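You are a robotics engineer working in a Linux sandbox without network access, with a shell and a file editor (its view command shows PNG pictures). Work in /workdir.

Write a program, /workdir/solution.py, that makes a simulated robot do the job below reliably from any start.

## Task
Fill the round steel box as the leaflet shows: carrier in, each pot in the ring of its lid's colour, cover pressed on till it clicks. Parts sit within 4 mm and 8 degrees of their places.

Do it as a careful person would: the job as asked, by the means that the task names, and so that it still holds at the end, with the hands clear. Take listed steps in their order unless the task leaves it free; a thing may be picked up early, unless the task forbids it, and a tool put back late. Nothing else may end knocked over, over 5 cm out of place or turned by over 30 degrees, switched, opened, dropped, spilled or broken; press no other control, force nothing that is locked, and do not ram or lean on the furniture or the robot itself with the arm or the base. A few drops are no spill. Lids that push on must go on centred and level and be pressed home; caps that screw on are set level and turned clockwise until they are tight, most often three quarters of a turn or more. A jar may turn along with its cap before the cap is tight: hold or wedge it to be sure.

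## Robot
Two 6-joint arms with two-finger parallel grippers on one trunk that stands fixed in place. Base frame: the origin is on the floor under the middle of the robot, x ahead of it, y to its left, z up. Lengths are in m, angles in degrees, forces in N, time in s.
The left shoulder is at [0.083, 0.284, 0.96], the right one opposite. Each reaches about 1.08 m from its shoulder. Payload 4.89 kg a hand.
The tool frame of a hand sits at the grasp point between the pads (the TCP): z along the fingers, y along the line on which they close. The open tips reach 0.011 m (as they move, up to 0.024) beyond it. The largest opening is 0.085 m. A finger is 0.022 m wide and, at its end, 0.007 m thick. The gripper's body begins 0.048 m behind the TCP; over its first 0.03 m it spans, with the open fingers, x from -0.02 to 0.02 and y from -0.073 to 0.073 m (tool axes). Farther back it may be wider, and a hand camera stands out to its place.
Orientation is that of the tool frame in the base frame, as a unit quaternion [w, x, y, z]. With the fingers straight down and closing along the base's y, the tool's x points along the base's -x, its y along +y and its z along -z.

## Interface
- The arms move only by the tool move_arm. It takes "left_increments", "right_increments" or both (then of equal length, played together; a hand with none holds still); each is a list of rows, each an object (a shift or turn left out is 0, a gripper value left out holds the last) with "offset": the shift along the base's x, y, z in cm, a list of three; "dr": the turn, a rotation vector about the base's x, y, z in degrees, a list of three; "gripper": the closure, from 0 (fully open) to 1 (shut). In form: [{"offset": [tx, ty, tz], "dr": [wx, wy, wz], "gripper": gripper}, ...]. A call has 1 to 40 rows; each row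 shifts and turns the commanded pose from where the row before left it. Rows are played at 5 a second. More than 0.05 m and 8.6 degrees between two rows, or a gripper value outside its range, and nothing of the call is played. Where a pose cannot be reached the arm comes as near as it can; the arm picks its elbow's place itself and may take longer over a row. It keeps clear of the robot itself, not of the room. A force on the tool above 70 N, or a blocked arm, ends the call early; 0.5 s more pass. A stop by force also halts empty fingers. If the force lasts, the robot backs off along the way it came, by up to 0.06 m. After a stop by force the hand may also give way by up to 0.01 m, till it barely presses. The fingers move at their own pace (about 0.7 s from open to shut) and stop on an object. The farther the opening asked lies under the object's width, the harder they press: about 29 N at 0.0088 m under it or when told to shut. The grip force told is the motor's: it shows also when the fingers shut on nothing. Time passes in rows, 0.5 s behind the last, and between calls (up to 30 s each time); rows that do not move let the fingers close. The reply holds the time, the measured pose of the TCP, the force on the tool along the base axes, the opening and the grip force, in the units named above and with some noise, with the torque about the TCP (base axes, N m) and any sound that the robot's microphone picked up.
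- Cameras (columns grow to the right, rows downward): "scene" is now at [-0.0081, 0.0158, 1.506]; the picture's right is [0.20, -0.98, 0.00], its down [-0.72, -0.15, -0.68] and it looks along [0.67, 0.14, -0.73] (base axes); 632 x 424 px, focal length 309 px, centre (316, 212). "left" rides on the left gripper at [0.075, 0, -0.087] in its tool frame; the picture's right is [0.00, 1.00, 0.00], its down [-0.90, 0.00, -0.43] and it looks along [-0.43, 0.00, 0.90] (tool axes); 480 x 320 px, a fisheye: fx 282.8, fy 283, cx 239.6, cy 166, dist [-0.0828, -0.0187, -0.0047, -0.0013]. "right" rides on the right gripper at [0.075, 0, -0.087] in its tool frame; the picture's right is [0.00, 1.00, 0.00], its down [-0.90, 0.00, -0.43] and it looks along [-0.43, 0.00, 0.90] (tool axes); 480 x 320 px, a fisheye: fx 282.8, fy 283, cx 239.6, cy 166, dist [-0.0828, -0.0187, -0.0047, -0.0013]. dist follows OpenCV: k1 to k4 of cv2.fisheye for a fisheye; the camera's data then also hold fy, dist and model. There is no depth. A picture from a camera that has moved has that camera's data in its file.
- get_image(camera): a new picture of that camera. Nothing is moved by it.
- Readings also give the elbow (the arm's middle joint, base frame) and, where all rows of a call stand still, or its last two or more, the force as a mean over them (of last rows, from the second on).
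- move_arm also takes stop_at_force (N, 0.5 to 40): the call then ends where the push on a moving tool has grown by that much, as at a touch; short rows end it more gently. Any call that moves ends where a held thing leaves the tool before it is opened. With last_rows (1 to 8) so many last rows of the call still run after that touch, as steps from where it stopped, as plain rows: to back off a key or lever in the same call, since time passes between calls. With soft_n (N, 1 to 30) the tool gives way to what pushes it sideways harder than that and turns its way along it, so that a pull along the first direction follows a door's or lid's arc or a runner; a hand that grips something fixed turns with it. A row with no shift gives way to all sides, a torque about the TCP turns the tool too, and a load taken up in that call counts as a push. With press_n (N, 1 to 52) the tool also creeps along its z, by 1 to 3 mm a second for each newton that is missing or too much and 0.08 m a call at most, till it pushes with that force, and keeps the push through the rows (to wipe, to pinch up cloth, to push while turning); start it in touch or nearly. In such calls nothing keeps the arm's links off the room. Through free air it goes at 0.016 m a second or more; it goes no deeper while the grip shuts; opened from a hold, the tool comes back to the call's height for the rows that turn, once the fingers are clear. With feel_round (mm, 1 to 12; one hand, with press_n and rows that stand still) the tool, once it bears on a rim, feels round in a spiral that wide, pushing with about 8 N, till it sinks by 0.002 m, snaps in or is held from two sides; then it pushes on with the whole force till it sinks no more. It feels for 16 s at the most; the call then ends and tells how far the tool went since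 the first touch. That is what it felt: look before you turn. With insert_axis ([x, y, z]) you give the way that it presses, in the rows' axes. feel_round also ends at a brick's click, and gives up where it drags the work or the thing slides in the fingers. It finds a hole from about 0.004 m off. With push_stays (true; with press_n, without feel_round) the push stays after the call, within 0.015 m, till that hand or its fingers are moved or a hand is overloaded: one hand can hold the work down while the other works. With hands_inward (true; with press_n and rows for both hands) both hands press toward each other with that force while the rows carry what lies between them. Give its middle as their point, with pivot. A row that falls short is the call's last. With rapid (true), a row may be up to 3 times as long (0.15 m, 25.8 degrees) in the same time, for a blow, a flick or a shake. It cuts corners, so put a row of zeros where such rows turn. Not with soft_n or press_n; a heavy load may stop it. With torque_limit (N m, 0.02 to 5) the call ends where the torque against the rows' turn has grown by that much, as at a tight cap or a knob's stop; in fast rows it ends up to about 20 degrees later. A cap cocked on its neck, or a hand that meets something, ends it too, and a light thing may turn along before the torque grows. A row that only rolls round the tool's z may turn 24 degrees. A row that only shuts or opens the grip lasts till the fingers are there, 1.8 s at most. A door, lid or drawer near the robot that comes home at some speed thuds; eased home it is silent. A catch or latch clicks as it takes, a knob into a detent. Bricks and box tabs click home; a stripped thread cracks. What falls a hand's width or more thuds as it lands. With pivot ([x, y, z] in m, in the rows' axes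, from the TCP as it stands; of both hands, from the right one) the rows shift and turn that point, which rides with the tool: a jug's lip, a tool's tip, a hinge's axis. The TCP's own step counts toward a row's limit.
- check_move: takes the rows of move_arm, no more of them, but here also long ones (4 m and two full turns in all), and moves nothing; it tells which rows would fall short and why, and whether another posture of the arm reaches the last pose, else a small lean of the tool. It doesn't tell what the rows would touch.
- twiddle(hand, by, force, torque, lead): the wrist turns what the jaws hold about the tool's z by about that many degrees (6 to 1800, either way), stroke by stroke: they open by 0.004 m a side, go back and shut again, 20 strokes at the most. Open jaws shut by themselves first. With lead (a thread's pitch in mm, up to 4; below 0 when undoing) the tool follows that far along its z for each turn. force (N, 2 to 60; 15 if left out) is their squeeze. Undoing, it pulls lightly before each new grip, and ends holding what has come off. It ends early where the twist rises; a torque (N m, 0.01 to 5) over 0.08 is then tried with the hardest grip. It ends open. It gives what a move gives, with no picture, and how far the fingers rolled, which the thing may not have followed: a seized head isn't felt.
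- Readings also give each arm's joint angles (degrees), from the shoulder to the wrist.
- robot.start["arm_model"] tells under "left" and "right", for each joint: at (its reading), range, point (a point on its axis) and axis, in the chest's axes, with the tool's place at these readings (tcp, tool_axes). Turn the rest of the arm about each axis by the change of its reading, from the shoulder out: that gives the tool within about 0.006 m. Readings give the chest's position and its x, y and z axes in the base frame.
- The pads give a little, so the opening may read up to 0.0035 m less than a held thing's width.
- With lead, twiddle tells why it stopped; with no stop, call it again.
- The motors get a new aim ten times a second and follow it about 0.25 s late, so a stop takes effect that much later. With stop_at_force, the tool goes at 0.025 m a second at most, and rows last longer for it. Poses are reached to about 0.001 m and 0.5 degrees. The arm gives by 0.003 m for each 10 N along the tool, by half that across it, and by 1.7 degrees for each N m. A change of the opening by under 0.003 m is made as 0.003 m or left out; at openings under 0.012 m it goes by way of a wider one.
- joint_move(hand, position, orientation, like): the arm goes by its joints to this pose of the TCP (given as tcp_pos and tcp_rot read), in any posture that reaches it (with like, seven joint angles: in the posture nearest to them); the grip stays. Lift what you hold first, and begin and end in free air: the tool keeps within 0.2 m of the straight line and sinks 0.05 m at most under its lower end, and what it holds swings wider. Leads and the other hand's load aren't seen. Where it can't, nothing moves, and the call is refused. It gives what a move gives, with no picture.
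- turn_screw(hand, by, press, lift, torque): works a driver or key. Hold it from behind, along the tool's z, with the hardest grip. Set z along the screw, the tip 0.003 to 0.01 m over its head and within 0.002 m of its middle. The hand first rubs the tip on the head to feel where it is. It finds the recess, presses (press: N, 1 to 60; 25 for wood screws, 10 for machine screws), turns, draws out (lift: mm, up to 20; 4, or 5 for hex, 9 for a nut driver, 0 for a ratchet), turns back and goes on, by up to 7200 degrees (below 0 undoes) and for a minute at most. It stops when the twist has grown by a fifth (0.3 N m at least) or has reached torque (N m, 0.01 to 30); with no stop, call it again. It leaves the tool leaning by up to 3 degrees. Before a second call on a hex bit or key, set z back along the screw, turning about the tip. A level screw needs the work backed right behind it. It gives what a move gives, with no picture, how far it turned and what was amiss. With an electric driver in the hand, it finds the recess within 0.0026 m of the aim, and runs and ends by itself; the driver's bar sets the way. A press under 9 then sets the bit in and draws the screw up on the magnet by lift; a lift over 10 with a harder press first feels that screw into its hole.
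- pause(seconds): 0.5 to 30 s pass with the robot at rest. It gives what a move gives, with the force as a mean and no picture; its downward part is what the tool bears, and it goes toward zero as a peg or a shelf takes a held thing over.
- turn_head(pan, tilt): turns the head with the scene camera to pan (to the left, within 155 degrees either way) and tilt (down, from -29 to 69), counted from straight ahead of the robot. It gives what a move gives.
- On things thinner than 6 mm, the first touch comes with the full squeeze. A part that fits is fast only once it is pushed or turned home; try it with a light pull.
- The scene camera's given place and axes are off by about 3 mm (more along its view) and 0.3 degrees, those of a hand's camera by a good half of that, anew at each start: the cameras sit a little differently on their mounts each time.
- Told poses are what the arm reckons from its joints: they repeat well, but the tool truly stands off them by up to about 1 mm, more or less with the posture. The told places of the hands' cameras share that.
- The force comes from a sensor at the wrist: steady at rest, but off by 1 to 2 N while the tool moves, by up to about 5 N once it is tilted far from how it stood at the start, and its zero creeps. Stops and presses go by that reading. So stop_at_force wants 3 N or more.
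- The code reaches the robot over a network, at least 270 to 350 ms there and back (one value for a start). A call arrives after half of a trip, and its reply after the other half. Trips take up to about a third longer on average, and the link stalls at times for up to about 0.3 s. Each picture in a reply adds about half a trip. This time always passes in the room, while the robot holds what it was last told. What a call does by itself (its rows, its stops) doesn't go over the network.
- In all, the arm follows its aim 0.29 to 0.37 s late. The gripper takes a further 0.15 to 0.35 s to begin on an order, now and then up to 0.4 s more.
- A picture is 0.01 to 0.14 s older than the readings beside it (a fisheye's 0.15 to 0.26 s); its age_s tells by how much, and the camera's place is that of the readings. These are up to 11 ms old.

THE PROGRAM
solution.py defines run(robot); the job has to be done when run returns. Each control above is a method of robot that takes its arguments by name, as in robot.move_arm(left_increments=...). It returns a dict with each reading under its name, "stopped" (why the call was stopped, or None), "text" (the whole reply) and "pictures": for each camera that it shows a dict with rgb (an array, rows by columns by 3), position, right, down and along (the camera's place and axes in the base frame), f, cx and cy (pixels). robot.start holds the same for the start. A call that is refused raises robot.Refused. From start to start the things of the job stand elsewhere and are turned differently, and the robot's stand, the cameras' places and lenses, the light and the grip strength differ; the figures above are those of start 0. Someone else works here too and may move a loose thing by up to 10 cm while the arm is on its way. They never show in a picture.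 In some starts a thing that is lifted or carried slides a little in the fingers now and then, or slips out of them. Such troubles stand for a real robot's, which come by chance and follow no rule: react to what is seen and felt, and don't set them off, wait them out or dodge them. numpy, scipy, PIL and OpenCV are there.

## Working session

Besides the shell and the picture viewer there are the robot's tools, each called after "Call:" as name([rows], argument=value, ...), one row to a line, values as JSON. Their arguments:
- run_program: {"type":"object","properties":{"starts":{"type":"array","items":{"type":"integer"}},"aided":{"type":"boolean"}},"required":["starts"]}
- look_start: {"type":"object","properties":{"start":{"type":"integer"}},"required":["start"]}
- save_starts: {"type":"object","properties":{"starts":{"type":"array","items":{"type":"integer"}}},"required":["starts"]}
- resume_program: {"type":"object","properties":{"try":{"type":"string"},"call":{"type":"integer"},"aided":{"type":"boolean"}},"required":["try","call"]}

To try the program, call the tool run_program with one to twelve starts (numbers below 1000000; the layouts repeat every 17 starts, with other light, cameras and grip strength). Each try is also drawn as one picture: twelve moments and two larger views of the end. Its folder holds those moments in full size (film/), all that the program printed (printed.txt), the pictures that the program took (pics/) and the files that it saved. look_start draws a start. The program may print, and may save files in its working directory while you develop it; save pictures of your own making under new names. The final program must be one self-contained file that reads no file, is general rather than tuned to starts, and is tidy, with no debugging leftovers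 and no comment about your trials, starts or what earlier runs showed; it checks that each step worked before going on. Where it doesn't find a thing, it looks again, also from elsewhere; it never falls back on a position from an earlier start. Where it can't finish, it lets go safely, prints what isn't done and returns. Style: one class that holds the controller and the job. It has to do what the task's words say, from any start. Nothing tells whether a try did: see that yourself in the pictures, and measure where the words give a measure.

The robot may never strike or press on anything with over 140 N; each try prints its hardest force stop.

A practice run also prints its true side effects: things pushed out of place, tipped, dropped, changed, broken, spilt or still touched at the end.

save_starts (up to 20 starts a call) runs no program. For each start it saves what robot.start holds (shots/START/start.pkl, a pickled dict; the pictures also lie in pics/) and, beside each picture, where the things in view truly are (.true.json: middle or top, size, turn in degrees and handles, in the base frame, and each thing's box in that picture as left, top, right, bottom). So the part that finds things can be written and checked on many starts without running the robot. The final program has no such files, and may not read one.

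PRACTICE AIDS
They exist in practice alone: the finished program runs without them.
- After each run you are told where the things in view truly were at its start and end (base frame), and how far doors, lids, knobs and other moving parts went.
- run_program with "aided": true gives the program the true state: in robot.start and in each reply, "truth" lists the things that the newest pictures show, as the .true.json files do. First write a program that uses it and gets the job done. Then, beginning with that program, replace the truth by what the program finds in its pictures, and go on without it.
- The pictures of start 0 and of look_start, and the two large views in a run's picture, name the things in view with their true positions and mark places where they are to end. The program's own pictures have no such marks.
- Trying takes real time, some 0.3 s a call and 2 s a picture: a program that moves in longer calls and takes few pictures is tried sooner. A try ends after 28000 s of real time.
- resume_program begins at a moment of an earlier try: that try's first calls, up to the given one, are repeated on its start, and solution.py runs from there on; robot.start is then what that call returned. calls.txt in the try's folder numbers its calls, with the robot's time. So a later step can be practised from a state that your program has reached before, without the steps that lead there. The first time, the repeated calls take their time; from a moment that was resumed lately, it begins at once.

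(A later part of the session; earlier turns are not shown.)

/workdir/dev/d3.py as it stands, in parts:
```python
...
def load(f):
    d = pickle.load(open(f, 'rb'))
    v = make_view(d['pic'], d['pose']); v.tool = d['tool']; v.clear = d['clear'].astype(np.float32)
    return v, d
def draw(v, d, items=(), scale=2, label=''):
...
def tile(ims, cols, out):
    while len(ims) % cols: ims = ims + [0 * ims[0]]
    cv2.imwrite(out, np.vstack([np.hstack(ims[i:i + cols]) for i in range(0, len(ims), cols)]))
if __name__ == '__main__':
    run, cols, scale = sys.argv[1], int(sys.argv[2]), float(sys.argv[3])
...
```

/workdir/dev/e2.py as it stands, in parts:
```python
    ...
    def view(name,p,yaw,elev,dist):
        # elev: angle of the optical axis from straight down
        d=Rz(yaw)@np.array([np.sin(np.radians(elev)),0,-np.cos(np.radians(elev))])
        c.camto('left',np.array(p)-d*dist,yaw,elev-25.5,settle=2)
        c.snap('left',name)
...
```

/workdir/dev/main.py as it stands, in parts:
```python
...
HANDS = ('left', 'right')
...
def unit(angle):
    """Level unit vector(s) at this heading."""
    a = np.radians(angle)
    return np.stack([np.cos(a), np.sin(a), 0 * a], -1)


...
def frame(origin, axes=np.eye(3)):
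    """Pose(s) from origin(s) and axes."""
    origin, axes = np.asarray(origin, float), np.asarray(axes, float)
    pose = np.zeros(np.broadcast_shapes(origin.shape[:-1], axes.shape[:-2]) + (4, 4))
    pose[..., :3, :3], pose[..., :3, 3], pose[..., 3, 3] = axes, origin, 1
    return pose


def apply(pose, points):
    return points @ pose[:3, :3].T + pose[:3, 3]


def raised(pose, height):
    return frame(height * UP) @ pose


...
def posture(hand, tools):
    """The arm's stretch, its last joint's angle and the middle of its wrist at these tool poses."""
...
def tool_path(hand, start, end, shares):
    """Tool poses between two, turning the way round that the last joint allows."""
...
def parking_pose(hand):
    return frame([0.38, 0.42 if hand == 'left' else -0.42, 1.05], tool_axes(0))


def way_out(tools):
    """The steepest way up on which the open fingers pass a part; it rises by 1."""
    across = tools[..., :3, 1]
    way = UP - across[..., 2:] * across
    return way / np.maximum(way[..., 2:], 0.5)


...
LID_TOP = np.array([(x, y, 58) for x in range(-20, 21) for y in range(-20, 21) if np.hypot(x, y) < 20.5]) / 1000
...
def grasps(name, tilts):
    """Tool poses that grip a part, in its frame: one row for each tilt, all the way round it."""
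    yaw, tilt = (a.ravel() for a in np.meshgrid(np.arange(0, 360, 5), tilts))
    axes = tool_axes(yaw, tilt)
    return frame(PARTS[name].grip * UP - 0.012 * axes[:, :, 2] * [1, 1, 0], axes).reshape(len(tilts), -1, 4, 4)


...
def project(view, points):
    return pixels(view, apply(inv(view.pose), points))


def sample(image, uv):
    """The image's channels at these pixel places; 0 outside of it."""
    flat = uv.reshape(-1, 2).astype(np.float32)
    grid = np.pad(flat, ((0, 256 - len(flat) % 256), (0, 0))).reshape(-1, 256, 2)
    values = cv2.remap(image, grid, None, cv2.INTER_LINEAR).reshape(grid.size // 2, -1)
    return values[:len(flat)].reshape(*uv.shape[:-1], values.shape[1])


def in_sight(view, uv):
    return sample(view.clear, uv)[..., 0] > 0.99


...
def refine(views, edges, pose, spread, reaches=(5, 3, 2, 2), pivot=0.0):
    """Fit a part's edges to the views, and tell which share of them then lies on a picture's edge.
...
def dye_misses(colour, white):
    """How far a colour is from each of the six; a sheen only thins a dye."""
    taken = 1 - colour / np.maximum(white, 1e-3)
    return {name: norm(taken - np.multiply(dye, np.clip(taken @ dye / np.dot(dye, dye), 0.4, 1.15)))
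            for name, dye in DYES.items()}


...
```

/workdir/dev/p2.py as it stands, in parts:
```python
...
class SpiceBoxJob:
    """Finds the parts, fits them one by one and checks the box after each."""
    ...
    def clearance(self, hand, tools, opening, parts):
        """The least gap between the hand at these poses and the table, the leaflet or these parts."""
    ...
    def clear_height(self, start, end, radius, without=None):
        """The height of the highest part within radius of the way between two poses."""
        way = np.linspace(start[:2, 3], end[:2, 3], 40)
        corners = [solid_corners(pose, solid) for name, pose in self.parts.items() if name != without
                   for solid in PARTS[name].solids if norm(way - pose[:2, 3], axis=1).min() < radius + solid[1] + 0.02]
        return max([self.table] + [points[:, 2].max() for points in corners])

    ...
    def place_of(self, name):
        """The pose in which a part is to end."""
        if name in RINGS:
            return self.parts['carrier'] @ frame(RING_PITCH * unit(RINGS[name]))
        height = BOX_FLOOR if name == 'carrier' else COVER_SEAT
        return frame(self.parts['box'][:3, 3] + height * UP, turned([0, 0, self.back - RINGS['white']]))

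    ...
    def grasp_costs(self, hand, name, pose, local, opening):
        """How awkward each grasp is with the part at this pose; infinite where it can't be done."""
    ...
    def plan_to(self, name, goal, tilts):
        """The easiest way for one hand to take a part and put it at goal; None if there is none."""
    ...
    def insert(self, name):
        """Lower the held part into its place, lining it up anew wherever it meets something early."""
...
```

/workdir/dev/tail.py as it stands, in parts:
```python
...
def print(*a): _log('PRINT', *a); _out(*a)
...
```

Call:
run_program(starts=[19,28,29,30,31,32,33,34,35,36], aided=true)

```text
start 19: the program ran to its end; ended at 368 s after 187 calls; force stops 0; side effects: none; picture: runs/013_start19/film.png
truly, at the start (base frame, m): round steel box middle [0.681, 0.165, 0.757], turned -45.0 degrees; pot carrier middle [0.534, 0.312, 0.772], turned -25.0 degrees; almond pot middle [0.625, 0.016, 0.769], turned 150.0 degrees; cashew pot middle [0.383, 0.171, 0.769], turned 83.0 degrees; pistachio pot middle [0.748, -0.116, 0.769], turned -63.0 degrees; turmeric pot middle [0.439, 0.106, 0.769], turned -65.0 degrees; cardamom pot middle [0.786, -0.185, 0.769], turned 20.0 degrees; saffron pot middle [0.553, 0.074, 0.769], turned -158.0 degrees; clear cover middle [0.834, 0.012, 0.774], turned -45.0 degrees; leaflet middle [0.854, 0.314, 0.873], turned -46.0 degrees
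truly, at the end (base frame, m): round steel box middle [0.681, 0.165, 0.757], turned -45.0 degrees; pot carrier middle [0.682, 0.164, 0.776], turned -45.0 degrees; almond pot middle [0.735, 0.149, 0.773], turned 65.0 degrees; cashew pot middle [0.721, 0.203, 0.773], turned 60.0 degrees; pistachio pot middle [0.666, 0.219, 0.773], turned -27.0 degrees; turmeric pot middle [0.627, 0.178, 0.773], turned -55.0 degrees; cardamom pot middle [0.642, 0.126, 0.773], turned -3.0 degrees; saffron pot middle [0.697, 0.11, 0.773], turned -127.0 degrees; clear cover middle [0.709, 0.138, 0.806], turned -46.0 degrees; leaflet middle [0.854, 0.314, 0.873], turned -46.0 degrees; badam powder tin middle [1.013, -0.019, 0.753], turned -45.0 degrees; red gift box left inner wall middle [0.906, -0.209, 0.741], turned to 0.0 degrees (shut 90.0, open 0.0)
truly, parts that move: red gift box left inner wall turns from 90 (shut) to 0 (open) degrees: 0 at the start, 0 to 0 on the way, 0 at the end; red gift box left wall top turns from 90 (shut) to 0 (open) degrees: 0 at the start, 0 to 0 on the way, 0 at the end; red gift box left outer wall turns from 90 (shut) to 0 (open) degrees: -0 at the start, -0 to -0 on the way, -0 at the end; red gift box left front ear turns from 90 (shut) to 0 (open) degrees: -0 at the start, -0 to -0 on the way, -0 at the end; red gift box left back ear turns from 90 (shut) to 0 (open) degrees: 0 at the start, 0 to 0 on the way, 0 at the end; red gift box left lid wing turns from 90 (shut) to 0 (open) degrees: 0 at the start, 0 to 0 on the way, 0 at the end; red gift box front wall turns from 90 (shut) to 0 (open) degrees: 0 at the start, 0 to 0 on the way, 0 at the end

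start 28: the program ran to its end; ended at 95 s after 50 calls; force stops 0; side effects: none; picture: runs/013_start28/film.png
truly, at the start (base frame, m): round steel box middle [0.716, 0.2, 0.757], turned -45.0 degrees; pot carrier middle [0.564, 0.377, 0.772], turned -29.0 degrees; almond pot middle [0.613, 0.031, 0.769], turned 65.0 degrees; cashew pot middle [0.384, 0.24, 0.769], turned 23.0 degrees; pistachio pot middle [0.677, -0.066, 0.769], turned -58.0 degrees; turmeric pot middle [0.539, 0.173, 0.769], turned 128.0 degrees; cardamom pot middle [0.753, -0.113, 0.769], turned -73.0 degrees; saffron pot middle [0.476, 0.107, 0.769], turned 15.0 degrees; clear cover middle [0.857, 0.034, 0.774], turned -49.0 degrees; leaflet middle [0.885, 0.369, 0.873], turned -45.0 degrees
truly, at the end (base frame, m): round steel box middle [0.716, 0.2, 0.757], turned -45.0 degrees; pot carrier middle [0.601, 0.288, 0.782], turned -31.0 degrees; almond pot middle [0.613, 0.031, 0.769], turned 65.0 degrees; cashew pot middle [0.384, 0.24, 0.769], turned 23.0 degrees; pistachio pot middle [0.677, -0.066, 0.769], turned -58.0 degrees; turmeric pot middle [0.539, 0.173, 0.769], turned 128.0 degrees; cardamom pot middle [0.753, -0.113, 0.769], turned -73.0 degrees; saffron pot middle [0.476, 0.107, 0.769], turned 15.0 degrees; clear cover middle [0.857, 0.034, 0.774], turned -49.0 degrees; leaflet middle [0.885, 0.369, 0.873], turned -45.0 degrees
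truly, parts that move: red gift box left inner wall turns from 90 (shut) to 0 (open) degrees: 0 at the start, 0 to 0 on the way, 0 at the end; red gift box left wall top turns from 90 (shut) to 0 (open) degrees: 0 at the start, 0 to 0 on the way, 0 at the end; red gift box left outer wall turns from 90 (shut) to 0 (open) degrees: -0 at the start, -0 to -0 on the way, -0 at the end; red gift box left front ear turns from 90 (shut) to 0 (open) degrees: -0 at the start, -0 to -0 on the way, -0 at the end; red gift box left back ear turns from 90 (shut) to 0 (open) degrees: 0 at the start, 0 to 0 on the way, 0 at the end
Trouble: carrier is not between the fingers.

start 29: the program ran to its end; ended at 84 s after 41 calls; force stops 0; side effects: none; picture: runs/013_start29/film.png
truly, at the start (base frame, m): round steel box middle [0.752, 0.094, 0.757], turned -45.0 degrees; pot carrier middle [0.578, 0.228, 0.772], turned -14.0 degrees; almond pot middle [0.768, -0.117, 0.769], turned -73.0 degrees; cashew pot middle [0.611, 0.014, 0.769], turned 152.0 degrees; pistachio pot middle [0.696, -0.053, 0.769], turned -14.0 degrees; turmeric pot middle [0.444, 0.112, 0.769], turned -67.0 degrees; cardamom pot middle [0.866, -0.25, 0.769], turned -42.0 degrees; saffron pot middle [0.632, -0.131, 0.769], turned -98.0 degrees; clear cover middle [0.92, -0.045, 0.774], turned -52.0 degrees; leaflet middle [0.92, 0.263, 0.873], turned -45.0 degrees
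truly, at the end (base frame, m): round steel box middle [0.752, 0.094, 0.757], turned -45.0 degrees; pot carrier middle [0.648, 0.166, 0.783], turned -29.0 degrees; almond pot middle [0.768, -0.117, 0.769], turned -73.0 degrees; cashew pot middle [0.611, 0.014, 0.769], turned 152.0 degrees; pistachio pot middle [0.696, -0.053, 0.769], turned -14.0 degrees; turmeric pot middle [0.444, 0.112, 0.769], turned -67.0 degrees; cardamom pot middle [0.866, -0.25, 0.769], turned -42.0 degrees; saffron pot middle [0.632, -0.131, 0.769], turned -98.0 degrees; clear cover middle [0.92, -0.045, 0.774], turned -52.0 degrees; leaflet middle [0.92, 0.263, 0.873], turned -45.0 degrees
truly, parts that move: red gift box left inner wall turns from 90 (shut) to 0 (open) degrees: 0 at the start, 0 to 0 on the way, 0 at the end; red gift box left wall top turns from 90 (shut) to 0 (open) degrees: 0 at the start, 0 to 0 on the way, 0 at the end; red gift box left outer wall turns from 90 (shut) to 0 (open) degrees: -0 at the start, -0 to -0 on the way, -0 at the end; red gift box left front ear turns from 90 (shut) to 0 (open) degrees: -0 at the start, -0 to -0 on the way, -0 at the end; red gift box left back ear turns from 90 (shut) to 0 (open) degrees: 0 at the start, 0 to 0 on the way, 0 at the end

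start 30: the program ran to its end; ended at 81 s after 41 calls; force stops 0; side effects: none; picture: runs/013_start30/film.png
truly, at the start (base frame, m): round steel box middle [0.783, 0.123, 0.757], turned -46.0 degrees; pot carrier middle [0.64, 0.276, 0.772], turned -25.0 degrees; almond pot middle [0.687, -0.007, 0.769], turned -40.0 degrees; cashew pot middle [0.503, 0.172, 0.769], turned 159.0 degrees; pistachio pot middle [0.763, -0.103, 0.769], turned -20.0 degrees; turmeric pot middle [0.585, 0.118, 0.769], turned -46.0 degrees; cardamom pot middle [0.858, -0.161, 0.769], turned -42.0 degrees; saffron pot middle [0.608, 0.045, 0.769], turned -60.0 degrees; clear cover middle [0.957, -0.013, 0.774], turned -44.0 degrees; leaflet middle [0.956, 0.298, 0.873], turned -45.0 degrees
truly, at the end (base frame, m): round steel box middle [0.783, 0.123, 0.757], turned -46.0 degrees; pot carrier middle [0.681, 0.237, 0.781], turned -32.0 degrees; almond pot middle [0.687, -0.007, 0.769], turned -40.0 degrees; cashew pot middle [0.503, 0.172, 0.769], turned 159.0 degrees; pistachio pot middle [0.763, -0.103, 0.769], turned -20.0 degrees; turmeric pot middle [0.585, 0.118, 0.769], turned -46.0 degrees; cardamom pot middle [0.858, -0.161, 0.769], turned -42.0 degrees; saffron pot middle [0.608, 0.045, 0.769], turned -60.0 degrees; clear cover middle [0.957, -0.013, 0.774], turned -44.0 degrees; leaflet middle [0.956, 0.298, 0.873], turned -45.0 degrees
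truly, parts that move: red gift box left inner wall turns from 90 (shut) to 0 (open) degrees: 0 at the start, 0 to 0 on the way, 0 at the end; red gift box left wall top turns from 90 (shut) to 0 (open) degrees: 0 at the start, 0 to 0 on the way, 0 at the end; red gift box left front ear turns from 90 (shut) to 0 (open) degrees: -0 at the start, -0 to -0 on the way, -0 at the end; red gift box left outer wall turns from 90 (shut) to 0 (open) degrees: -0 at the start, -0 to -0 on the way, -0 at the end

start 31: the program ran to its end; ended at 377 s after 194 calls; force stops 0; side effects: none; picture: runs/013_start31/film.png
truly, at the start (base frame, m): round steel box middle [0.787, 0.129, 0.757], turned -45.0 degrees; pot carrier middle [0.635, 0.281, 0.772], turned -32.0 degrees; almond pot middle [0.662, 0.041, 0.769], turned -51.0 degrees; cashew pot middle [0.526, 0.157, 0.769], turned 21.0 degrees; pistachio pot middle [0.606, -0.01, 0.769], turned 16.0 degrees; turmeric pot middle [0.598, 0.099, 0.769], turned -60.0 degrees; cardamom pot middle [0.913, -0.234, 0.769], turned -174.0 degrees; saffron pot middle [0.774, -0.089, 0.769], turned -80.0 degrees; clear cover middle [0.945, -0.005, 0.774], turned -44.0 degrees; leaflet middle [0.945, 0.299, 0.873], turned -43.0 degrees; red gift box left inner wall middle [1.012, -0.244, 0.741], turned to 0.0 degrees (shut 90.0, open 0.0)
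truly, at the end (base frame, m): round steel box middle [0.787, 0.129, 0.757], turned -45.0 degrees; pot carrier middle [0.788, 0.129, 0.776], turned -45.0 degrees; almond pot middle [0.843, 0.114, 0.773], turned -132.0 degrees; cashew pot middle [0.828, 0.168, 0.773], turned -5.0 degrees; pistachio pot middle [0.774, 0.183, 0.773], turned 59.0 degrees; turmeric pot middle [0.735, 0.144, 0.773], turned -45.0 degrees; cardamom pot middle [0.748, 0.09, 0.773], turned 166.0 degrees; saffron pot middle [0.802, 0.074, 0.773], turned -40.0 degrees; clear cover middle [0.945, -0.005, 0.774], turned -44.0 degrees
truly, parts that move: red gift box left inner wall turns from 90 (shut) to 0 (open) degrees: 0 at the start, 0 to 0 on the way, 0 at the end; red gift box left wall top turns from 90 (shut) to 0 (open) degrees: 0 at the start, 0 to 0 on the way, 0 at the end; red gift box left outer wall turns from 90 (shut) to 0 (open) degrees: -0 at the start, -0 to -0 on the way, -0 at the end; red gift box left front ear turns from 90 (shut) to 0 (open) degrees: -0 at the start, -0 to -0 on the way, -0 at the end; red gift box left back ear turns from 90 (shut) to 0 (open) degrees: 0 at the start, 0 to 0 on the way, 0 at the end; red gift box front wall turns from 90 (shut) to 0 (open) degrees: 0 at the start, 0 to 0 on the way, 0 at the end
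Trouble: green is not between the fingers.
Trouble: no hand can take white where it is.
Trouble: no hand can take white where it is.
Trouble: no hand can take white where it is.
Trouble: no hand can take white where it is.
Trouble: no hand can take white where it is.
Trouble: no hand can take white where it is.
Trouble: no hand can take white where it is.
Not done: white, cover.

start 32: the program ran to its end; ended at 372 s after 191 calls; force stops 0; side effects: none; picture: runs/013_start32/film.png
truly, at the start (base frame, m): round steel box middle [0.858, 0.2, 0.757], turned -45.0 degrees; pot carrier middle [0.711, 0.347, 0.772], turned -25.0 degrees; almond pot middle [0.758, 0.076, 0.769], turned 168.0 degrees; cashew pot middle [0.552, 0.253, 0.769], turned 150.0 degrees; pistachio pot middle [0.812, 0.011, 0.769], turned -61.0 degrees; turmeric pot middle [0.86, -0.052, 0.769], turned 49.0 degrees; cardamom pot middle [0.893, -0.139, 0.769], turned 137.0 degrees; saffron pot middle [0.617, 0.203, 0.769], turned 66.0 degrees; clear cover middle [1.004, 0.054, 0.774], turned -42.0 degrees; leaflet middle [1.027, 0.36, 0.873], turned -46.0 degrees
truly, at the end (base frame, m): round steel box middle [0.858, 0.2, 0.757], turned -45.0 degrees; pot carrier middle [0.857, 0.2, 0.776], turned -45.0 degrees; almond pot middle [0.912, 0.184, 0.773], turned 81.0 degrees; cashew pot middle [0.897, 0.239, 0.773], turned 125.0 degrees; pistachio pot middle [0.844, 0.254, 0.773], turned -36.0 degrees; turmeric pot middle [0.803, 0.214, 0.773], turned 96.0 degrees; cardamom pot middle [0.816, 0.161, 0.773], turned 116.0 degrees; saffron pot middle [0.873, 0.147, 0.773], turned 100.0 degrees; clear cover middle [0.932, 0.123, 0.795], turned -78.0 degrees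; leaflet middle [1.027, 0.36, 0.873], turned -46.0 degrees; badam powder tin middle [1.19, 0.016, 0.753], turned -45.0 degrees; red gift box left inner wall middle [1.083, -0.174, 0.741], turned to 0.0 degrees (shut 90.0, open 0.0); red gift box left wall top middle [1.109, -0.2, 0.741], turned to 0.0 degrees (shut 90.0, open 0.0); red gift box left outer wall middle [1.135, -0.226, 0.741], turned to -0.0 degrees (shut 90.0, open 0.0); red gift box left back ear middle [1.207, -0.172, 0.741], turned to 0.0 degrees (shut 90.0, open 0.0)
truly, parts that move: red gift box left inner wall turns from 90 (shut) to 0 (open) degrees: 0 at the start, 0 to 0 on the way, 0 at the end; red gift box left wall top turns from 90 (shut) to 0 (open) degrees: 0 at the start, 0 to 0 on the way, 0 at the end; red gift box left front ear turns from 90 (shut) to 0 (open) degrees: -0 at the start, -0 to -0 on the way, -0 at the end; red gift box left outer wall turns from 90 (shut) to 0 (open) degrees: -0 at the start, -0 to -0 on the way, -0 at the end; red gift box left back ear turns from 90 (shut) to 0 (open) degrees: 0 at the start, 0 to 0 on the way, 0 at the end; red gift box front wall turns from 90 (shut) to 0 (open) degrees: 0 at the start, 0 to 0 on the way, 0 at the end; red gift box left lid wing turns from 90 (shut) to 0 (open) degrees: 0 at the start, 0 to 0 on the way, 0 at the end

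start 33: the program ran to its end; ended at 377 s after 187 calls; force stops 0; side effects: none; picture: runs/013_start33/film.png
truly, at the start (base frame, m): round steel box middle [0.716, 0.059, 0.757], turned -45.0 degrees; pot carrier middle [0.551, 0.205, 0.772], turned -20.0 degrees; almond pot middle [0.592, -0.041, 0.769], turned -114.0 degrees; cashew pot middle [0.532, -0.088, 0.769], turned -141.0 degrees; pistachio pot middle [0.655, -0.149, 0.769], turned 8.0 degrees; turmeric pot middle [0.355, 0.057, 0.769], turned 115.0 degrees; cardamom pot middle [0.717, -0.19, 0.769], turned 134.0 degrees; saffron pot middle [0.501, 0.019, 0.769], turned 94.0 degrees; clear cover middle [0.843, -0.103, 0.774], turned -45.0 degrees; leaflet middle [0.889, 0.218, 0.873], turned -45.0 degrees
truly, at the end (base frame, m): round steel box middle [0.716, 0.059, 0.757], turned -45.0 degrees; pot carrier middle [0.717, 0.058, 0.776], turned -45.0 degrees; almond pot middle [0.77, 0.044, 0.773], turned 168.0 degrees; cashew pot middle [0.756, 0.097, 0.773], turned -166.0 degrees; pistachio pot middle [0.703, 0.112, 0.773], turned 3.0 degrees; turmeric pot middle [0.663, 0.072, 0.773], turned 130.0 degrees; cardamom pot middle [0.678, 0.018, 0.773], turned 114.0 degrees; saffron pot middle [0.732, 0.004, 0.773], turned 130.0 degrees; clear cover middle [0.801, -0.051, 0.806], turned -38.0 degrees; leaflet middle [0.889, 0.218, 0.873], turned -45.0 degrees; badam powder tin middle [1.049, -0.125, 0.753], turned -45.0 degrees; red gift box left inner wall middle [0.941, -0.315, 0.741], turned to 0.0 degrees (shut 90.0, open 0.0); red gift box left wall top middle [0.967, -0.341, 0.741], turned to 0.0 degrees (shut 90.0, open 0.0); red gift box left outer wall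 middle [0.994, -0.367, 0.741], turned to -0.0 degrees (shut 90.0, open 0.0); red gift box left back ear middle [1.066, -0.313, 0.741], turned to 0.0 degrees (shut 90.0, open 0.0); red gift box left front ear middle [0.94, -0.439, 0.741], turned to -0.0 degrees (shut 90.0, open 0.0)
truly, parts that move: red gift box left inner wall turns from 90 (shut) to 0 (open) degrees: 0 at the start, 0 to 0 on the way, 0 at the end; red gift box left wall top turns from 90 (shut) to 0 (open) degrees: 0 at the start, 0 to 0 on the way, 0 at the end; red gift box left outer wall turns from 90 (shut) to 0 (open) degrees: -0 at the start, -0 to -0 on the way, -0 at the end; red gift box left front ear turns from 90 (shut) to 0 (open) degrees: -0 at the start, -0 to -0 on the way, -0 at the end; red gift box left back ear turns from 90 (shut) to 0 (open) degrees: 0 at the start, 0 to 0 on the way, 0 at the end; red gift box left lid wing turns from 90 (shut) to 0 (open) degrees: 0 at the start, 0 to 0 on the way, 0 at the end

start 34: the program ran to its end; ended at 364 s after 187 calls; force stops 0; side effects: none; picture: runs/013_start34/film.png
truly, at the start (base frame, m): round steel box middle [0.787, 0.2, 0.757], turned -45.0 degrees; pot carrier middle [0.602, 0.334, 0.772], turned -30.0 degrees; almond pot middle [0.625, 0.073, 0.769], turned 166.0 degrees; cashew pot middle [0.67, -0.006, 0.769], turned -170.0 degrees; pistachio pot middle [0.828, -0.081, 0.769], turned 144.0 degrees; turmeric pot middle [0.488, 0.199, 0.769], turned -80.0 degrees; cardamom pot middle [0.881, -0.146, 0.769], turned 161.0 degrees; saffron pot middle [0.733, 0.032, 0.769], turned -135.0 degrees; clear cover middle [0.933, 0.047, 0.774], turned -49.0 degrees; leaflet middle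 [0.951, 0.364, 0.873], turned -46.0 degrees
truly, at the end (base frame, m): round steel box middle [0.787, 0.2, 0.757], turned -45.0 degrees; pot carrier middle [0.787, 0.201, 0.776], turned -44.0 degrees; almond pot middle [0.842, 0.186, 0.773], turned 81.0 degrees; cashew pot middle [0.826, 0.243, 0.773], turned 166.0 degrees; pistachio pot middle [0.773, 0.254, 0.773], turned 110.0 degrees; turmeric pot middle [0.733, 0.214, 0.773], turned -68.0 degrees; cardamom pot middle [0.748, 0.16, 0.773], turned 142.0 degrees; saffron pot middle [0.803, 0.148, 0.773], turned -105.0 degrees; clear cover middle [0.864, 0.125, 0.795], turned -42.0 degrees; leaflet middle [0.951, 0.364, 0.873], turned -46.0 degrees; badam powder tin middle [1.119, 0.017, 0.753], turned -45.0 degrees; red gift box left inner wall middle [1.012, -0.173, 0.741], turned to 0.0 degrees (shut 90.0, open 0.0); red gift box left wall top middle [1.038, -0.199, 0.741], turned to 0.0 degrees (shut 90.0, open 0.0); red gift box left outer wall middle [1.065, -0.225, 0.741], turned to -0.0 degrees (shut 90.0, open 0.0); red gift box left back ear middle [1.136, -0.171, 0.741], turned to 0.0 degrees (shut 90.0, open 0.0)
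truly, parts that move: red gift box left inner wall turns from 90 (shut) to 0 (open) degrees: 0 at the start, 0 to 0 on the way, 0 at the end; red gift box left wall top turns from 90 (shut) to 0 (open) degrees: 0 at the start, 0 to 0 on the way, 0 at the end; red gift box left outer wall turns from 90 (shut) to 0 (open) degrees: -0 at the start, -0 to -0 on the way, -0 at the end; red gift box left front ear turns from 90 (shut) to 0 (open) degrees: -0 at the start, -0 to -0 on the way, -0 at the end; red gift box left back ear turns from 90 (shut) to 0 (open) degrees: 0 at the start, 0 to 0 on the way, 0 at the end; red gift box left lid wing turns from 90 (shut) to 0 (open) degrees: 0 at the start, 0 to 0 on the way, 0 at the end; red gift box front wall turns from 90 (shut) to 0 (open) degrees: 0 at the start, 0 to 0 on the way, 0 at the end

start 35: the program ran to its end; ended at 85 s after 41 calls; force stops 0; side effects: none; picture: runs/013_start35/film.png
truly, at the start (base frame, m): round steel box middle [0.681, 0.165, 0.757], turned -45.0 degrees; pot carrier middle [0.527, 0.313, 0.772], turned -24.0 degrees; almond pot middle [0.558, -0.025, 0.769], turned -76.0 degrees; cashew pot middle [0.374, 0.237, 0.769], turned 8.0 degrees; pistachio pot middle [0.637, 0.009, 0.769], turned -140.0 degrees; turmeric pot middle [0.453, 0.096, 0.769], turned -103.0 degrees; cardamom pot middle [0.672, -0.08, 0.769], turned 6.0 degrees; saffron pot middle [0.327, 0.163, 0.769], turned -9.0 degrees; clear cover middle [0.823, -0.006, 0.774], turned -45.0 degrees; red gift box left front ear middle [0.904, -0.333, 0.741], turned to -0.0 degrees (shut 90.0, open 0.0); red gift box left inner wall middle [0.906, -0.209, 0.741], turned to 0.0 degrees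 (shut 90.0, open 0.0); red gift box left wall top middle [0.932, -0.235, 0.741], turned to 0.0 degrees (shut 90.0, open 0.0); red gift box left outer wall middle [0.958, -0.261, 0.741], turned to -0.0 degrees (shut 90.0, open 0.0); leaflet middle [0.833, 0.344, 0.873], turned -44.0 degrees; red gift box front wall middle [0.981, -0.412, 0.741], turned to 0.0 degrees (shut 90.0, open 0.0); red gift box middle [1.045, -0.348, 0.741], turned -45.0 degrees
truly, at the end (base frame, m): round steel box middle [0.681, 0.165, 0.757], turned -45.0 degrees; pot carrier middle [0.65, 0.193, 0.789], turned -41.0 degrees; almond pot middle [0.558, -0.025, 0.769], turned -76.0 degrees; cashew pot middle [0.374, 0.237, 0.769], turned 8.0 degrees; pistachio pot middle [0.637, 0.009, 0.769], turned -140.0 degrees; turmeric pot middle [0.453, 0.096, 0.769], turned -103.0 degrees; cardamom pot middle [0.672, -0.08, 0.769], turned 6.0 degrees; saffron pot middle [0.327, 0.163, 0.769], turned -9.0 degrees; clear cover middle [0.823, -0.006, 0.774], turned -45.0 degrees; leaflet middle [0.833, 0.344, 0.873], turned -44.0 degrees
truly, parts that move: red gift box left front ear turns from 90 (shut) to 0 (open) degrees: -0 at the start, -0 to -0 on the way, -0 at the end; red gift box left inner wall turns from 90 (shut) to 0 (open) degrees: 0 at the start, 0 to 0 on the way, 0 at the end; red gift box left wall top turns from 90 (shut) to 0 (open) degrees: 0 at the start, 0 to 0 on the way, 0 at the end; red gift box left outer wall turns from 90 (shut) to 0 (open) degrees: -0 at the start, -0 to -0 on the way, -0 at the end; red gift box front wall turns from 90 (shut) to 0 (open) degrees: 0 at the start, 0 to 0 on the way, 0 at the end; red gift box left back ear turns from 90 (shut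) to 0 (open) degrees: 0 at the start, 0 to 0 on the way, 0 at the end

start 36: the program ran to its end; ended at 83 s after 41 calls; force stops 0; side effects: none; picture: runs/013_start36/film.png
truly, at the start (base frame, m): round steel box middle [0.681, 0.165, 0.757], turned -45.0 degrees; pot carrier middle [0.534, 0.312, 0.772], turned -25.0 degrees; almond pot middle [0.625, 0.016, 0.769], turned 150.0 degrees; cashew pot middle [0.383, 0.171, 0.769], turned 83.0 degrees; pistachio pot middle [0.748, -0.116, 0.769], turned -63.0 degrees; turmeric pot middle [0.439, 0.106, 0.769], turned -65.0 degrees; cardamom pot middle [0.786, -0.185, 0.769], turned 20.0 degrees; saffron pot middle [0.553, 0.074, 0.769], turned -158.0 degrees; clear cover middle [0.834, 0.012, 0.774], turned -45.0 degrees; leaflet middle [0.854, 0.314, 0.873], turned -46.0 degrees; red gift box left inner wall middle [0.906, -0.209, 0.741], turned to 0.0 degrees (shut 90.0, open 0.0)
truly, at the end (base frame, m): round steel box middle [0.681, 0.165, 0.757], turned -45.0 degrees; pot carrier middle [0.588, 0.261, 0.783], turned -35.0 degrees; almond pot middle [0.625, 0.016, 0.769], turned 150.0 degrees; cashew pot middle [0.383, 0.171, 0.769], turned 83.0 degrees; pistachio pot middle [0.748, -0.116, 0.769], turned -63.0 degrees; turmeric pot middle [0.439, 0.106, 0.769], turned -65.0 degrees; cardamom pot middle [0.786, -0.185, 0.769], turned 20.0 degrees; saffron pot middle [0.553, 0.074, 0.769], turned -158.0 degrees; clear cover middle [0.834, 0.012, 0.774], turned -45.0 degrees; leaflet middle [0.854, 0.314, 0.873], turned -46.0 degrees
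truly, parts that move: red gift box left inner wall turns from 90 (shut) to 0 (open) degrees: 0 at the start, 0 to 0 on the way, 0 at the end; red gift box left wall top turns from 90 (shut) to 0 (open) degrees: 0 at the start, 0 to 0 on the way, 0 at the end; red gift box left outer wall turns from 90 (shut) to 0 (open) degrees: -0 at the start, -0 to -0 on the way, -0 at the end; red gift box left front ear turns from 90 (shut) to 0 (open) degrees: -0 at the start, -0 to -0 on the way, -0 at the end; red gift box left back ear turns from 90 (shut) to 0 (open) degrees: 0 at the start, 0 to 0 on the way, 0 at the end
```

```bash
cd /workdir; grep -h LANDED runs/013*/log.txt | sed -e "s/'name.*'centre'/c/" -e "s/'size.*'yaw'/yaw/" -e "s/'foot.*//" | cut -c1-120; grep -E "TRUTH|! plan|Trouble" runs/013_start31/log.txt | head -8 | cut -c1-140; python - <<'EOF'
import sys; sys.path.insert(0,'/workdir/dev')
from d3 import *
ims=[]
for run in ('012_start17','012_start18','012_start27','012_start23','012_start24','012_start22','013_start19','013_start33','013_start35'):
    f=sorted(glob.glob(f'runs/{run}/v*.pkl'))[-3]
    v,d=load(f); ims.append(draw(v,d,[],1,run))
tile(ims,3,'m0.png')
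EOF
```

```text
LANDED cover {c: [0.709, 0.138, 0.806], yaw: -46.0, 'tilt': 21, 
LANDED carrier {c: [0.601, 0.288, 0.782], yaw: -31.0, 'tilt': 7, 
LANDED carrier {c: [0.648, 0.166, 0.783], yaw: -29.0, 'tilt': 9, 
LANDED carrier {c: [0.681, 0.237, 0.781], yaw: -32.0, 'tilt': 7, 
LANDED cover {c: [0.932, 0.123, 0.795], yaw: -78.0, 'tilt': 13, 
LANDED cover {c: [0.801, -0.051, 0.806], yaw: -38.0, 'tilt': 21, 
LANDED cover {c: [0.864, 0.125, 0.795], yaw: -42.0, 'tilt': 13, 
LANDED carrier {c: [0.65, 0.193, 0.789], yaw: -41.0, 'tilt': 0, 
LANDED carrier {c: [0.588, 0.261, 0.783], yaw: -35.0, 'tilt': 8, 
     TRUTH pistachio pot [0.606, -0.01, 0.769] -> [0.691, -0.04, 0.769] 19.0 0
PRINT Trouble: green is not between the fingers.
     ! plan white RuntimeError('no hand can take white where it is') []
PRINT Trouble: no hand can take white where it is.
     ! plan white RuntimeError('no hand can take white where it is') []
PRINT Trouble: no hand can take white where it is.
     ! plan white RuntimeError('no hand can take white where it is') []
PRINT Trouble: no hand can take white where it is.
```

View /workdir/m0.png

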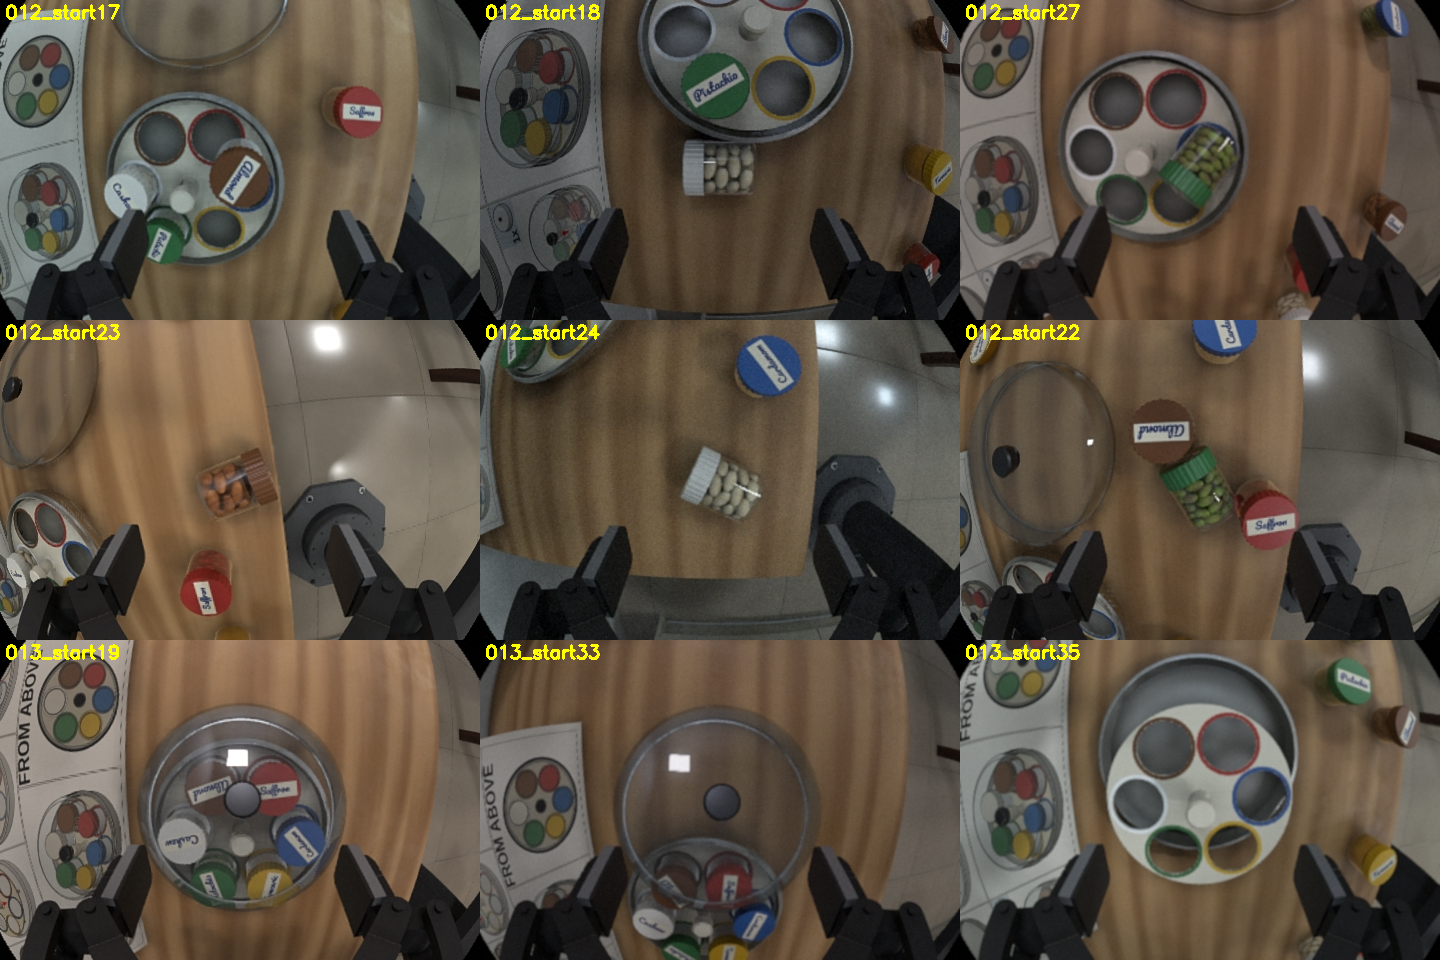

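```bash
cd /workdir; cat > /tmp/t.py <<'EOF'
import sys; sys.path.insert(0,'/workdir/dev')
from d3 import *
for f in sorted(glob.glob('runs/013_start31/v*.pkl'))[4:24]:
    d=pickle.load(open(f,'rb'))
    print(f[-7:-4], d['parts'].get('white',np.eye(4))[:3,3], end=' | ')
print(d['depths'], d['back'])
EOF
python /tmp/t.py; grep -A3 -E "^ look [67]" runs/013_start31/log.txt | cut -c1-100
```

```text
006 [0. 0. 0.] | 007 [0.526 0.156 0.741] | 008 [0.526 0.156 0.741] | 009 [0.526 0.156 0.741] | 010 [0.526 0.156 0.741] | 011 [0.526 0.156 0.741] | 012 [0.526 0.156 0.741] | 013 [0.526 0.156 0.741] | 014 [0.526 0.156 0.741] | 015 [0.526 0.156 0.741] | 016 [0.526 0.156 0.741] | 017 [0.526 0.156 0.741] | 018 [0.526 0.156 0.741] | 019 [0.526 0.156 0.741] | 020 [0.526 0.156 0.741] | 021 [0.526 0.156 0.741] | 022 [0.526 0.156 0.741] | 023 [0.526 0.156 0.741] | 024 [0.526 0.156 0.741] | 025 [0.526 0.156 0.741] | (np.float64(0.38054054226855305), np.float64(0.7905405422685532)) 45.0
 look 6
 note_pots ['white', 'yellow', 'red', 'green', 'brown']   0.3s
 38.2 l 11  [0.7766, -0.1167, 0.9498] F [-0.2, 0.7, -0.3] w 0.0852   
 look 7
 note_pots ['red', 'green', 'blue']   0.3s
 > find box
   41.6 l 8  [0.7661, 0.1192, 0.9499] F [0.1, 0.1, 0.5] w 0.0852   
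```

```bash
cd /workdir; cat >> dev/d3.py <<'EOF'

def job_of(d, mod=None):
    import main
    j = main.SpiceBoxJob.__new__(main.SpiceBoxJob)
    j.parts = dict(d['parts']); j.table = d['table']; j.back = d['back']; j.depths = d['depths']; j.done = list(d['done']); j.hand = 'left'
    j.mounts = {'left': np.eye(4), 'right': np.eye(4)}; j.aim = {h: parking_pose(h) for h in HANDS}; j.held = None; j.vacated = []
    return j
def eul(T): return np.round(Rotation.from_matrix(T[..., :3, :3] * [-1, 1, -1]).as_euler('ZYX', degrees=True) * [1, -1, 1]).astype(int)
EOF
python - <<'EOF'
s=open('/workdir/dev/d3.py').read()
a=s.index("if __name__"); b=s.index("\ndef job_of")
open('/workdir/dev/d3.py','w').write(s[:a]+s[b:]+s[a:b])
EOF
cat > /tmp/t.py <<'EOF'
import sys; sys.path.insert(0,'/workdir/dev')
from d3 import *
d=pickle.load(open('runs/013_start31/v024.pkl','rb')); j=job_of(d)
print({k:p[:3,3] for k,p in j.parts.items()}, j.done)
tilts=np.arange(-45,21,5); local=grasps('white',tilts)
for hand in HANDS:
    a,_=j.grasp_costs(hand,'white',j.parts['white'],local,.068); b,_=j.grasp_costs(hand,'white',j.place_of('white'),local,.055)
    print(hand,np.isfinite(a).sum(1),np.isfinite(b).sum(1))
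goal=j.place_of('white'); tools=goal@local[9]
print(np.round(j.clearance('left',tools,.055,{k:p for k,p in j.parts.items() if k!='white'})*1000).astype(int))
print(np.round(j.clearance('left',tools,.047,{**j.parts,'white':raised(goal,-1)})*1000).astype(int))
EOF
python /tmp/t.py
```

```text
{'carrier': array([0.788, 0.128, 0.744]), 'box': array([0.787, 0.129, 0.741]), 'cover': array([0.942, 0.003, 0.741]), 'white': array([0.526, 0.156, 0.741]), 'yellow': array([0.597, 0.099, 0.741]), 'red': array([ 0.774, -0.088,  0.741]), 'green': array([ 0.692, -0.04 ,  0.741]), 'brown': array([0.662, 0.042, 0.741]), 'blue': array([ 0.913, -0.234,  0.741])} ['carrier']
left [67 67 67 67 67 67 67 67 67 67 67 67 67 67] [21 23 26 31 41 47 60 65 67 67 67 65 59 41]
right [49 52 58 67 67 67 67 67 67 67 67 67 67 67] [ 8  8 10 14 14 10  0  0  0  0  0  0  0 15]
[ 1  2  2  3  3  3  3  4  4  4  5  5  6  7  8 10 12 13 13 13 11  9  8  7  6  5  4  4  4  3  3  3  3  3  2  2  1  2  2  3  3  3  3  4  4  4  5  5  6  7  8 10 12 13 13 13 11  9  8  7  6  5  4  4  4  3
  3  3  3  3  2  2]
[ 1  2  2  3  3  3  3  4  4  5  5  6  7  8 10 11 11 11 11 11 11 11  9  8  7  6  5  4  4  3  3  3  3  3  2  2  1  2  2  3  3  3  3  4  4  5  5  6  7  8 10 11 11 11 11 11 11 11  9  8  7  6  5  4  4  3
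  3  3  3  3  2  2]
```

```bash
cd /workdir; cat >> /tmp/t.py <<'EOF'
print(j.plan_to('white',goal,tilts) is None)
pose=j.parts['white']; h=j.clear_height(pose,goal,.0235,'white')+.02; print(h)
pick=pose@local[9,9]; place=goal@local[9,16]
over=raised(place,h-goal[2,3]); lifted=frame((over[2,3]-pick[2,3])*way_out(pick))@pick
path=tool_path('left',lifted,over,np.linspace(.05,.95,19)); print(posture('left',path).reachable.all(), j.clearance('left',path,.07,{k:p for k,p in j.parts.items() if k!='white'}), eul(pick),eul(place))
EOF
python /tmp/t.py | tail -4; grep -n -B6 -A3 -m1 "! plan" runs/013_start31/log.txt | cut -c1-130; grep -E "plan |DONE" runs/013_start31/log.txt | uniq | cut -c1-100 | head -24
```

```text
  3  3  3  3  2  2]
False
0.8284140579614583
True [0.069 0.067 0.067 0.067 0.068 0.071 0.076 0.083 0.091 0.089 0.078 0.069 0.063 0.058 0.057 0.057 0.057 0.059 0.064] [45  0  0] [35  0  0]
320-   confirm brown True [(0.7, 85)] err [-0.7 -0.9  0.4] lean 0.0/0 0.0s
321-   confirm red True [(0.81, 81)] err [ 0.2 -0.4  0.4] lean 0.0/0 0.0s
322-   confirm blue True [(0.87, 68)] err [-0.2 -0.9  0.4] lean 0.0/0 0.0s
323- DONE ['carrier', 'green', 'brown', 'red', 'blue']
324- > fit_part white
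325-   > approach white
326:     ! plan white RuntimeError('no hand can take white where it is') []
327-   ! approach white RuntimeError('no hand can take white where it is') []
328- ! fit_part white RuntimeError('no hand can take white where it is') []
329-PRINT Trouble: no hand can take white where it is.
     plan carrier left [58  0  0] [45  0  0]  0.2s
 DONE ['carrier']
     plan green left [45  0  0] [85  0  0]  0.1s
 DONE ['carrier']
     plan green left [45  0  0] [85  0  0]  0.1s
     plan green left [45  0  0] [85  0  0]  0.2s
     plan green left [45  0  0] [85  0  0]  0.1s
 DONE ['carrier', 'green']
     plan white left [45  0  0] [20  0  0]  0.1s
 DONE ['carrier', 'green', 'white']
     plan brown left [45  0  0] [-35   0   0]  0.1s
 DONE ['carrier', 'green', 'white', 'brown']
     plan red left [45  0  0] [85  0  0]  0.1s
 DONE ['carrier', 'green', 'white', 'brown', 'red']
     plan blue right [45  0  0] [25  0  0]  0.2s
     plan blue right [45  0  0] [25  0  0]  0.1s
 DONE ['carrier', 'green', 'brown', 'red', 'blue']
     ! plan white RuntimeError('no hand can take white where it is') []
 DONE ['carrier', 'green', 'brown', 'red', 'blue']
     ! plan white RuntimeError('no hand can take white where it is') []
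 DONE ['carrier', 'green', 'brown', 'red', 'blue']
     ! plan white RuntimeError('no hand can take white where it is') []
 DONE ['carrier', 'green', 'brown', 'red', 'blue']
     plan yellow right [45  0  0] [60  0  0]  0.1s
```

```bash
cd /workdir; grep -E "confirm white" runs/013_start31/log.txt | cut -c1-100|tail -12 | awk 'NR<6'; sed -n 314,319p runs/013_start31/log.txt | cut -c1-110; cat > /tmp/t.py <<'EOF'
import sys,re; sys.path.insert(0,'/workdir/dev')
from d3 import *
def lc(view, pose):
    uv = project(view, apply(pose, LID_TOP))
    seen = in_sight(view, uv)
    if seen.mean()<.7: return 'hidden',seen.mean()
    points, rgb = LID_TOP[seen], sample(view.rgb, uv[seen])
    strips = []
    for angle in range(0, 180, 10):
        across, along = np.abs(points @ unit(angle)), np.abs(points @ unit(angle + 90))
        lid, label = rgb[across > 0.0095], rgb[(across < 0.0055) & (along < 0.018)]
        colour = np.median(lid, 0)
        plain, marked = (norm(patch - colour, axis=1).mean() / (norm(colour) + 1e-3) for patch in (lid, label))
        strips.append((marked, plain, colour, label))
    marked, plain, colour, label = max(strips, key=lambda strip: strip[0] - strip[1])
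    paper = label[label.min(1) >= np.percentile(label.min(1), 75)].mean(0)
    name, miss = min(dye_misses(colour, paper).items(), key=lambda item: item[1])
    return name, round(miss,3), round(marked,3), round(plain,3), paper, colour
L=open('runs/013_start31/log.txt').read().split('\n')
n=int([l for l in L[310:320] if 'look' in l][-1].split()[-1])
v,d=load(f'runs/013_start31/v{n:03d}.pkl'); j=job_of(d)
f=refine([v],pot_edges,j.parts['white'],[.005,.005]); print(n,f.share,f.count,lc(v,f.pose))
tile([draw(v,d,[(pot_edges,f.pose,(255,0,255))],1.5)],1,'m0.png')
EOF
python /tmp/t.py
```

```text
   confirm white True [(0.79, 79)] err [-0.7  0.5  0.4] lean 0.0/0 0.0s
   confirm white True [(0.78, 78)] err [-0.7  0.5  0.4] lean 0.0/0 0.0s
   confirm white True [(0.79, 78)] err [-0.6  0.6  0.4] lean 0.0/0 0.0s
   confirm white True [(0.62, 84)] err [-0.7 -0.7  0.4] lean 0.0/0 0.0s
   confirm white True [(0.62, 84)] err [-0.7 -0.6  0.4] lean 0.0/0 0.0s
   315.9 r 4  [0.7671, 0.1085, 0.8951] F [0.2, -0.1, -0.6] w 0.0852   
   look 55
   confirm box True [(0.98, 123)] err [ 0.3 -0.1  0.6] lean 0.0/0 0.0s
   confirm carrier True [(1.0, 127)] err [-0.3 -0.   0.4] lean 0.0/0 0.0s
   confirm green True [(0.72, 84)] err [-0.2 -0.8  0.4] lean 0.0/0 0.0s
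   confirm white True [(0.62, 84)] err [-0.7 -0.7  0.4] lean 0.0/0 0.0s
55 0.6195038667929561 84 ('white', np.float64(0.108), np.float32(0.231), np.float32(0.079), array([1.191, 1.161, 1.063], dtype=float32), array([1.227, 1.204, 1.152], dtype=float32))
```

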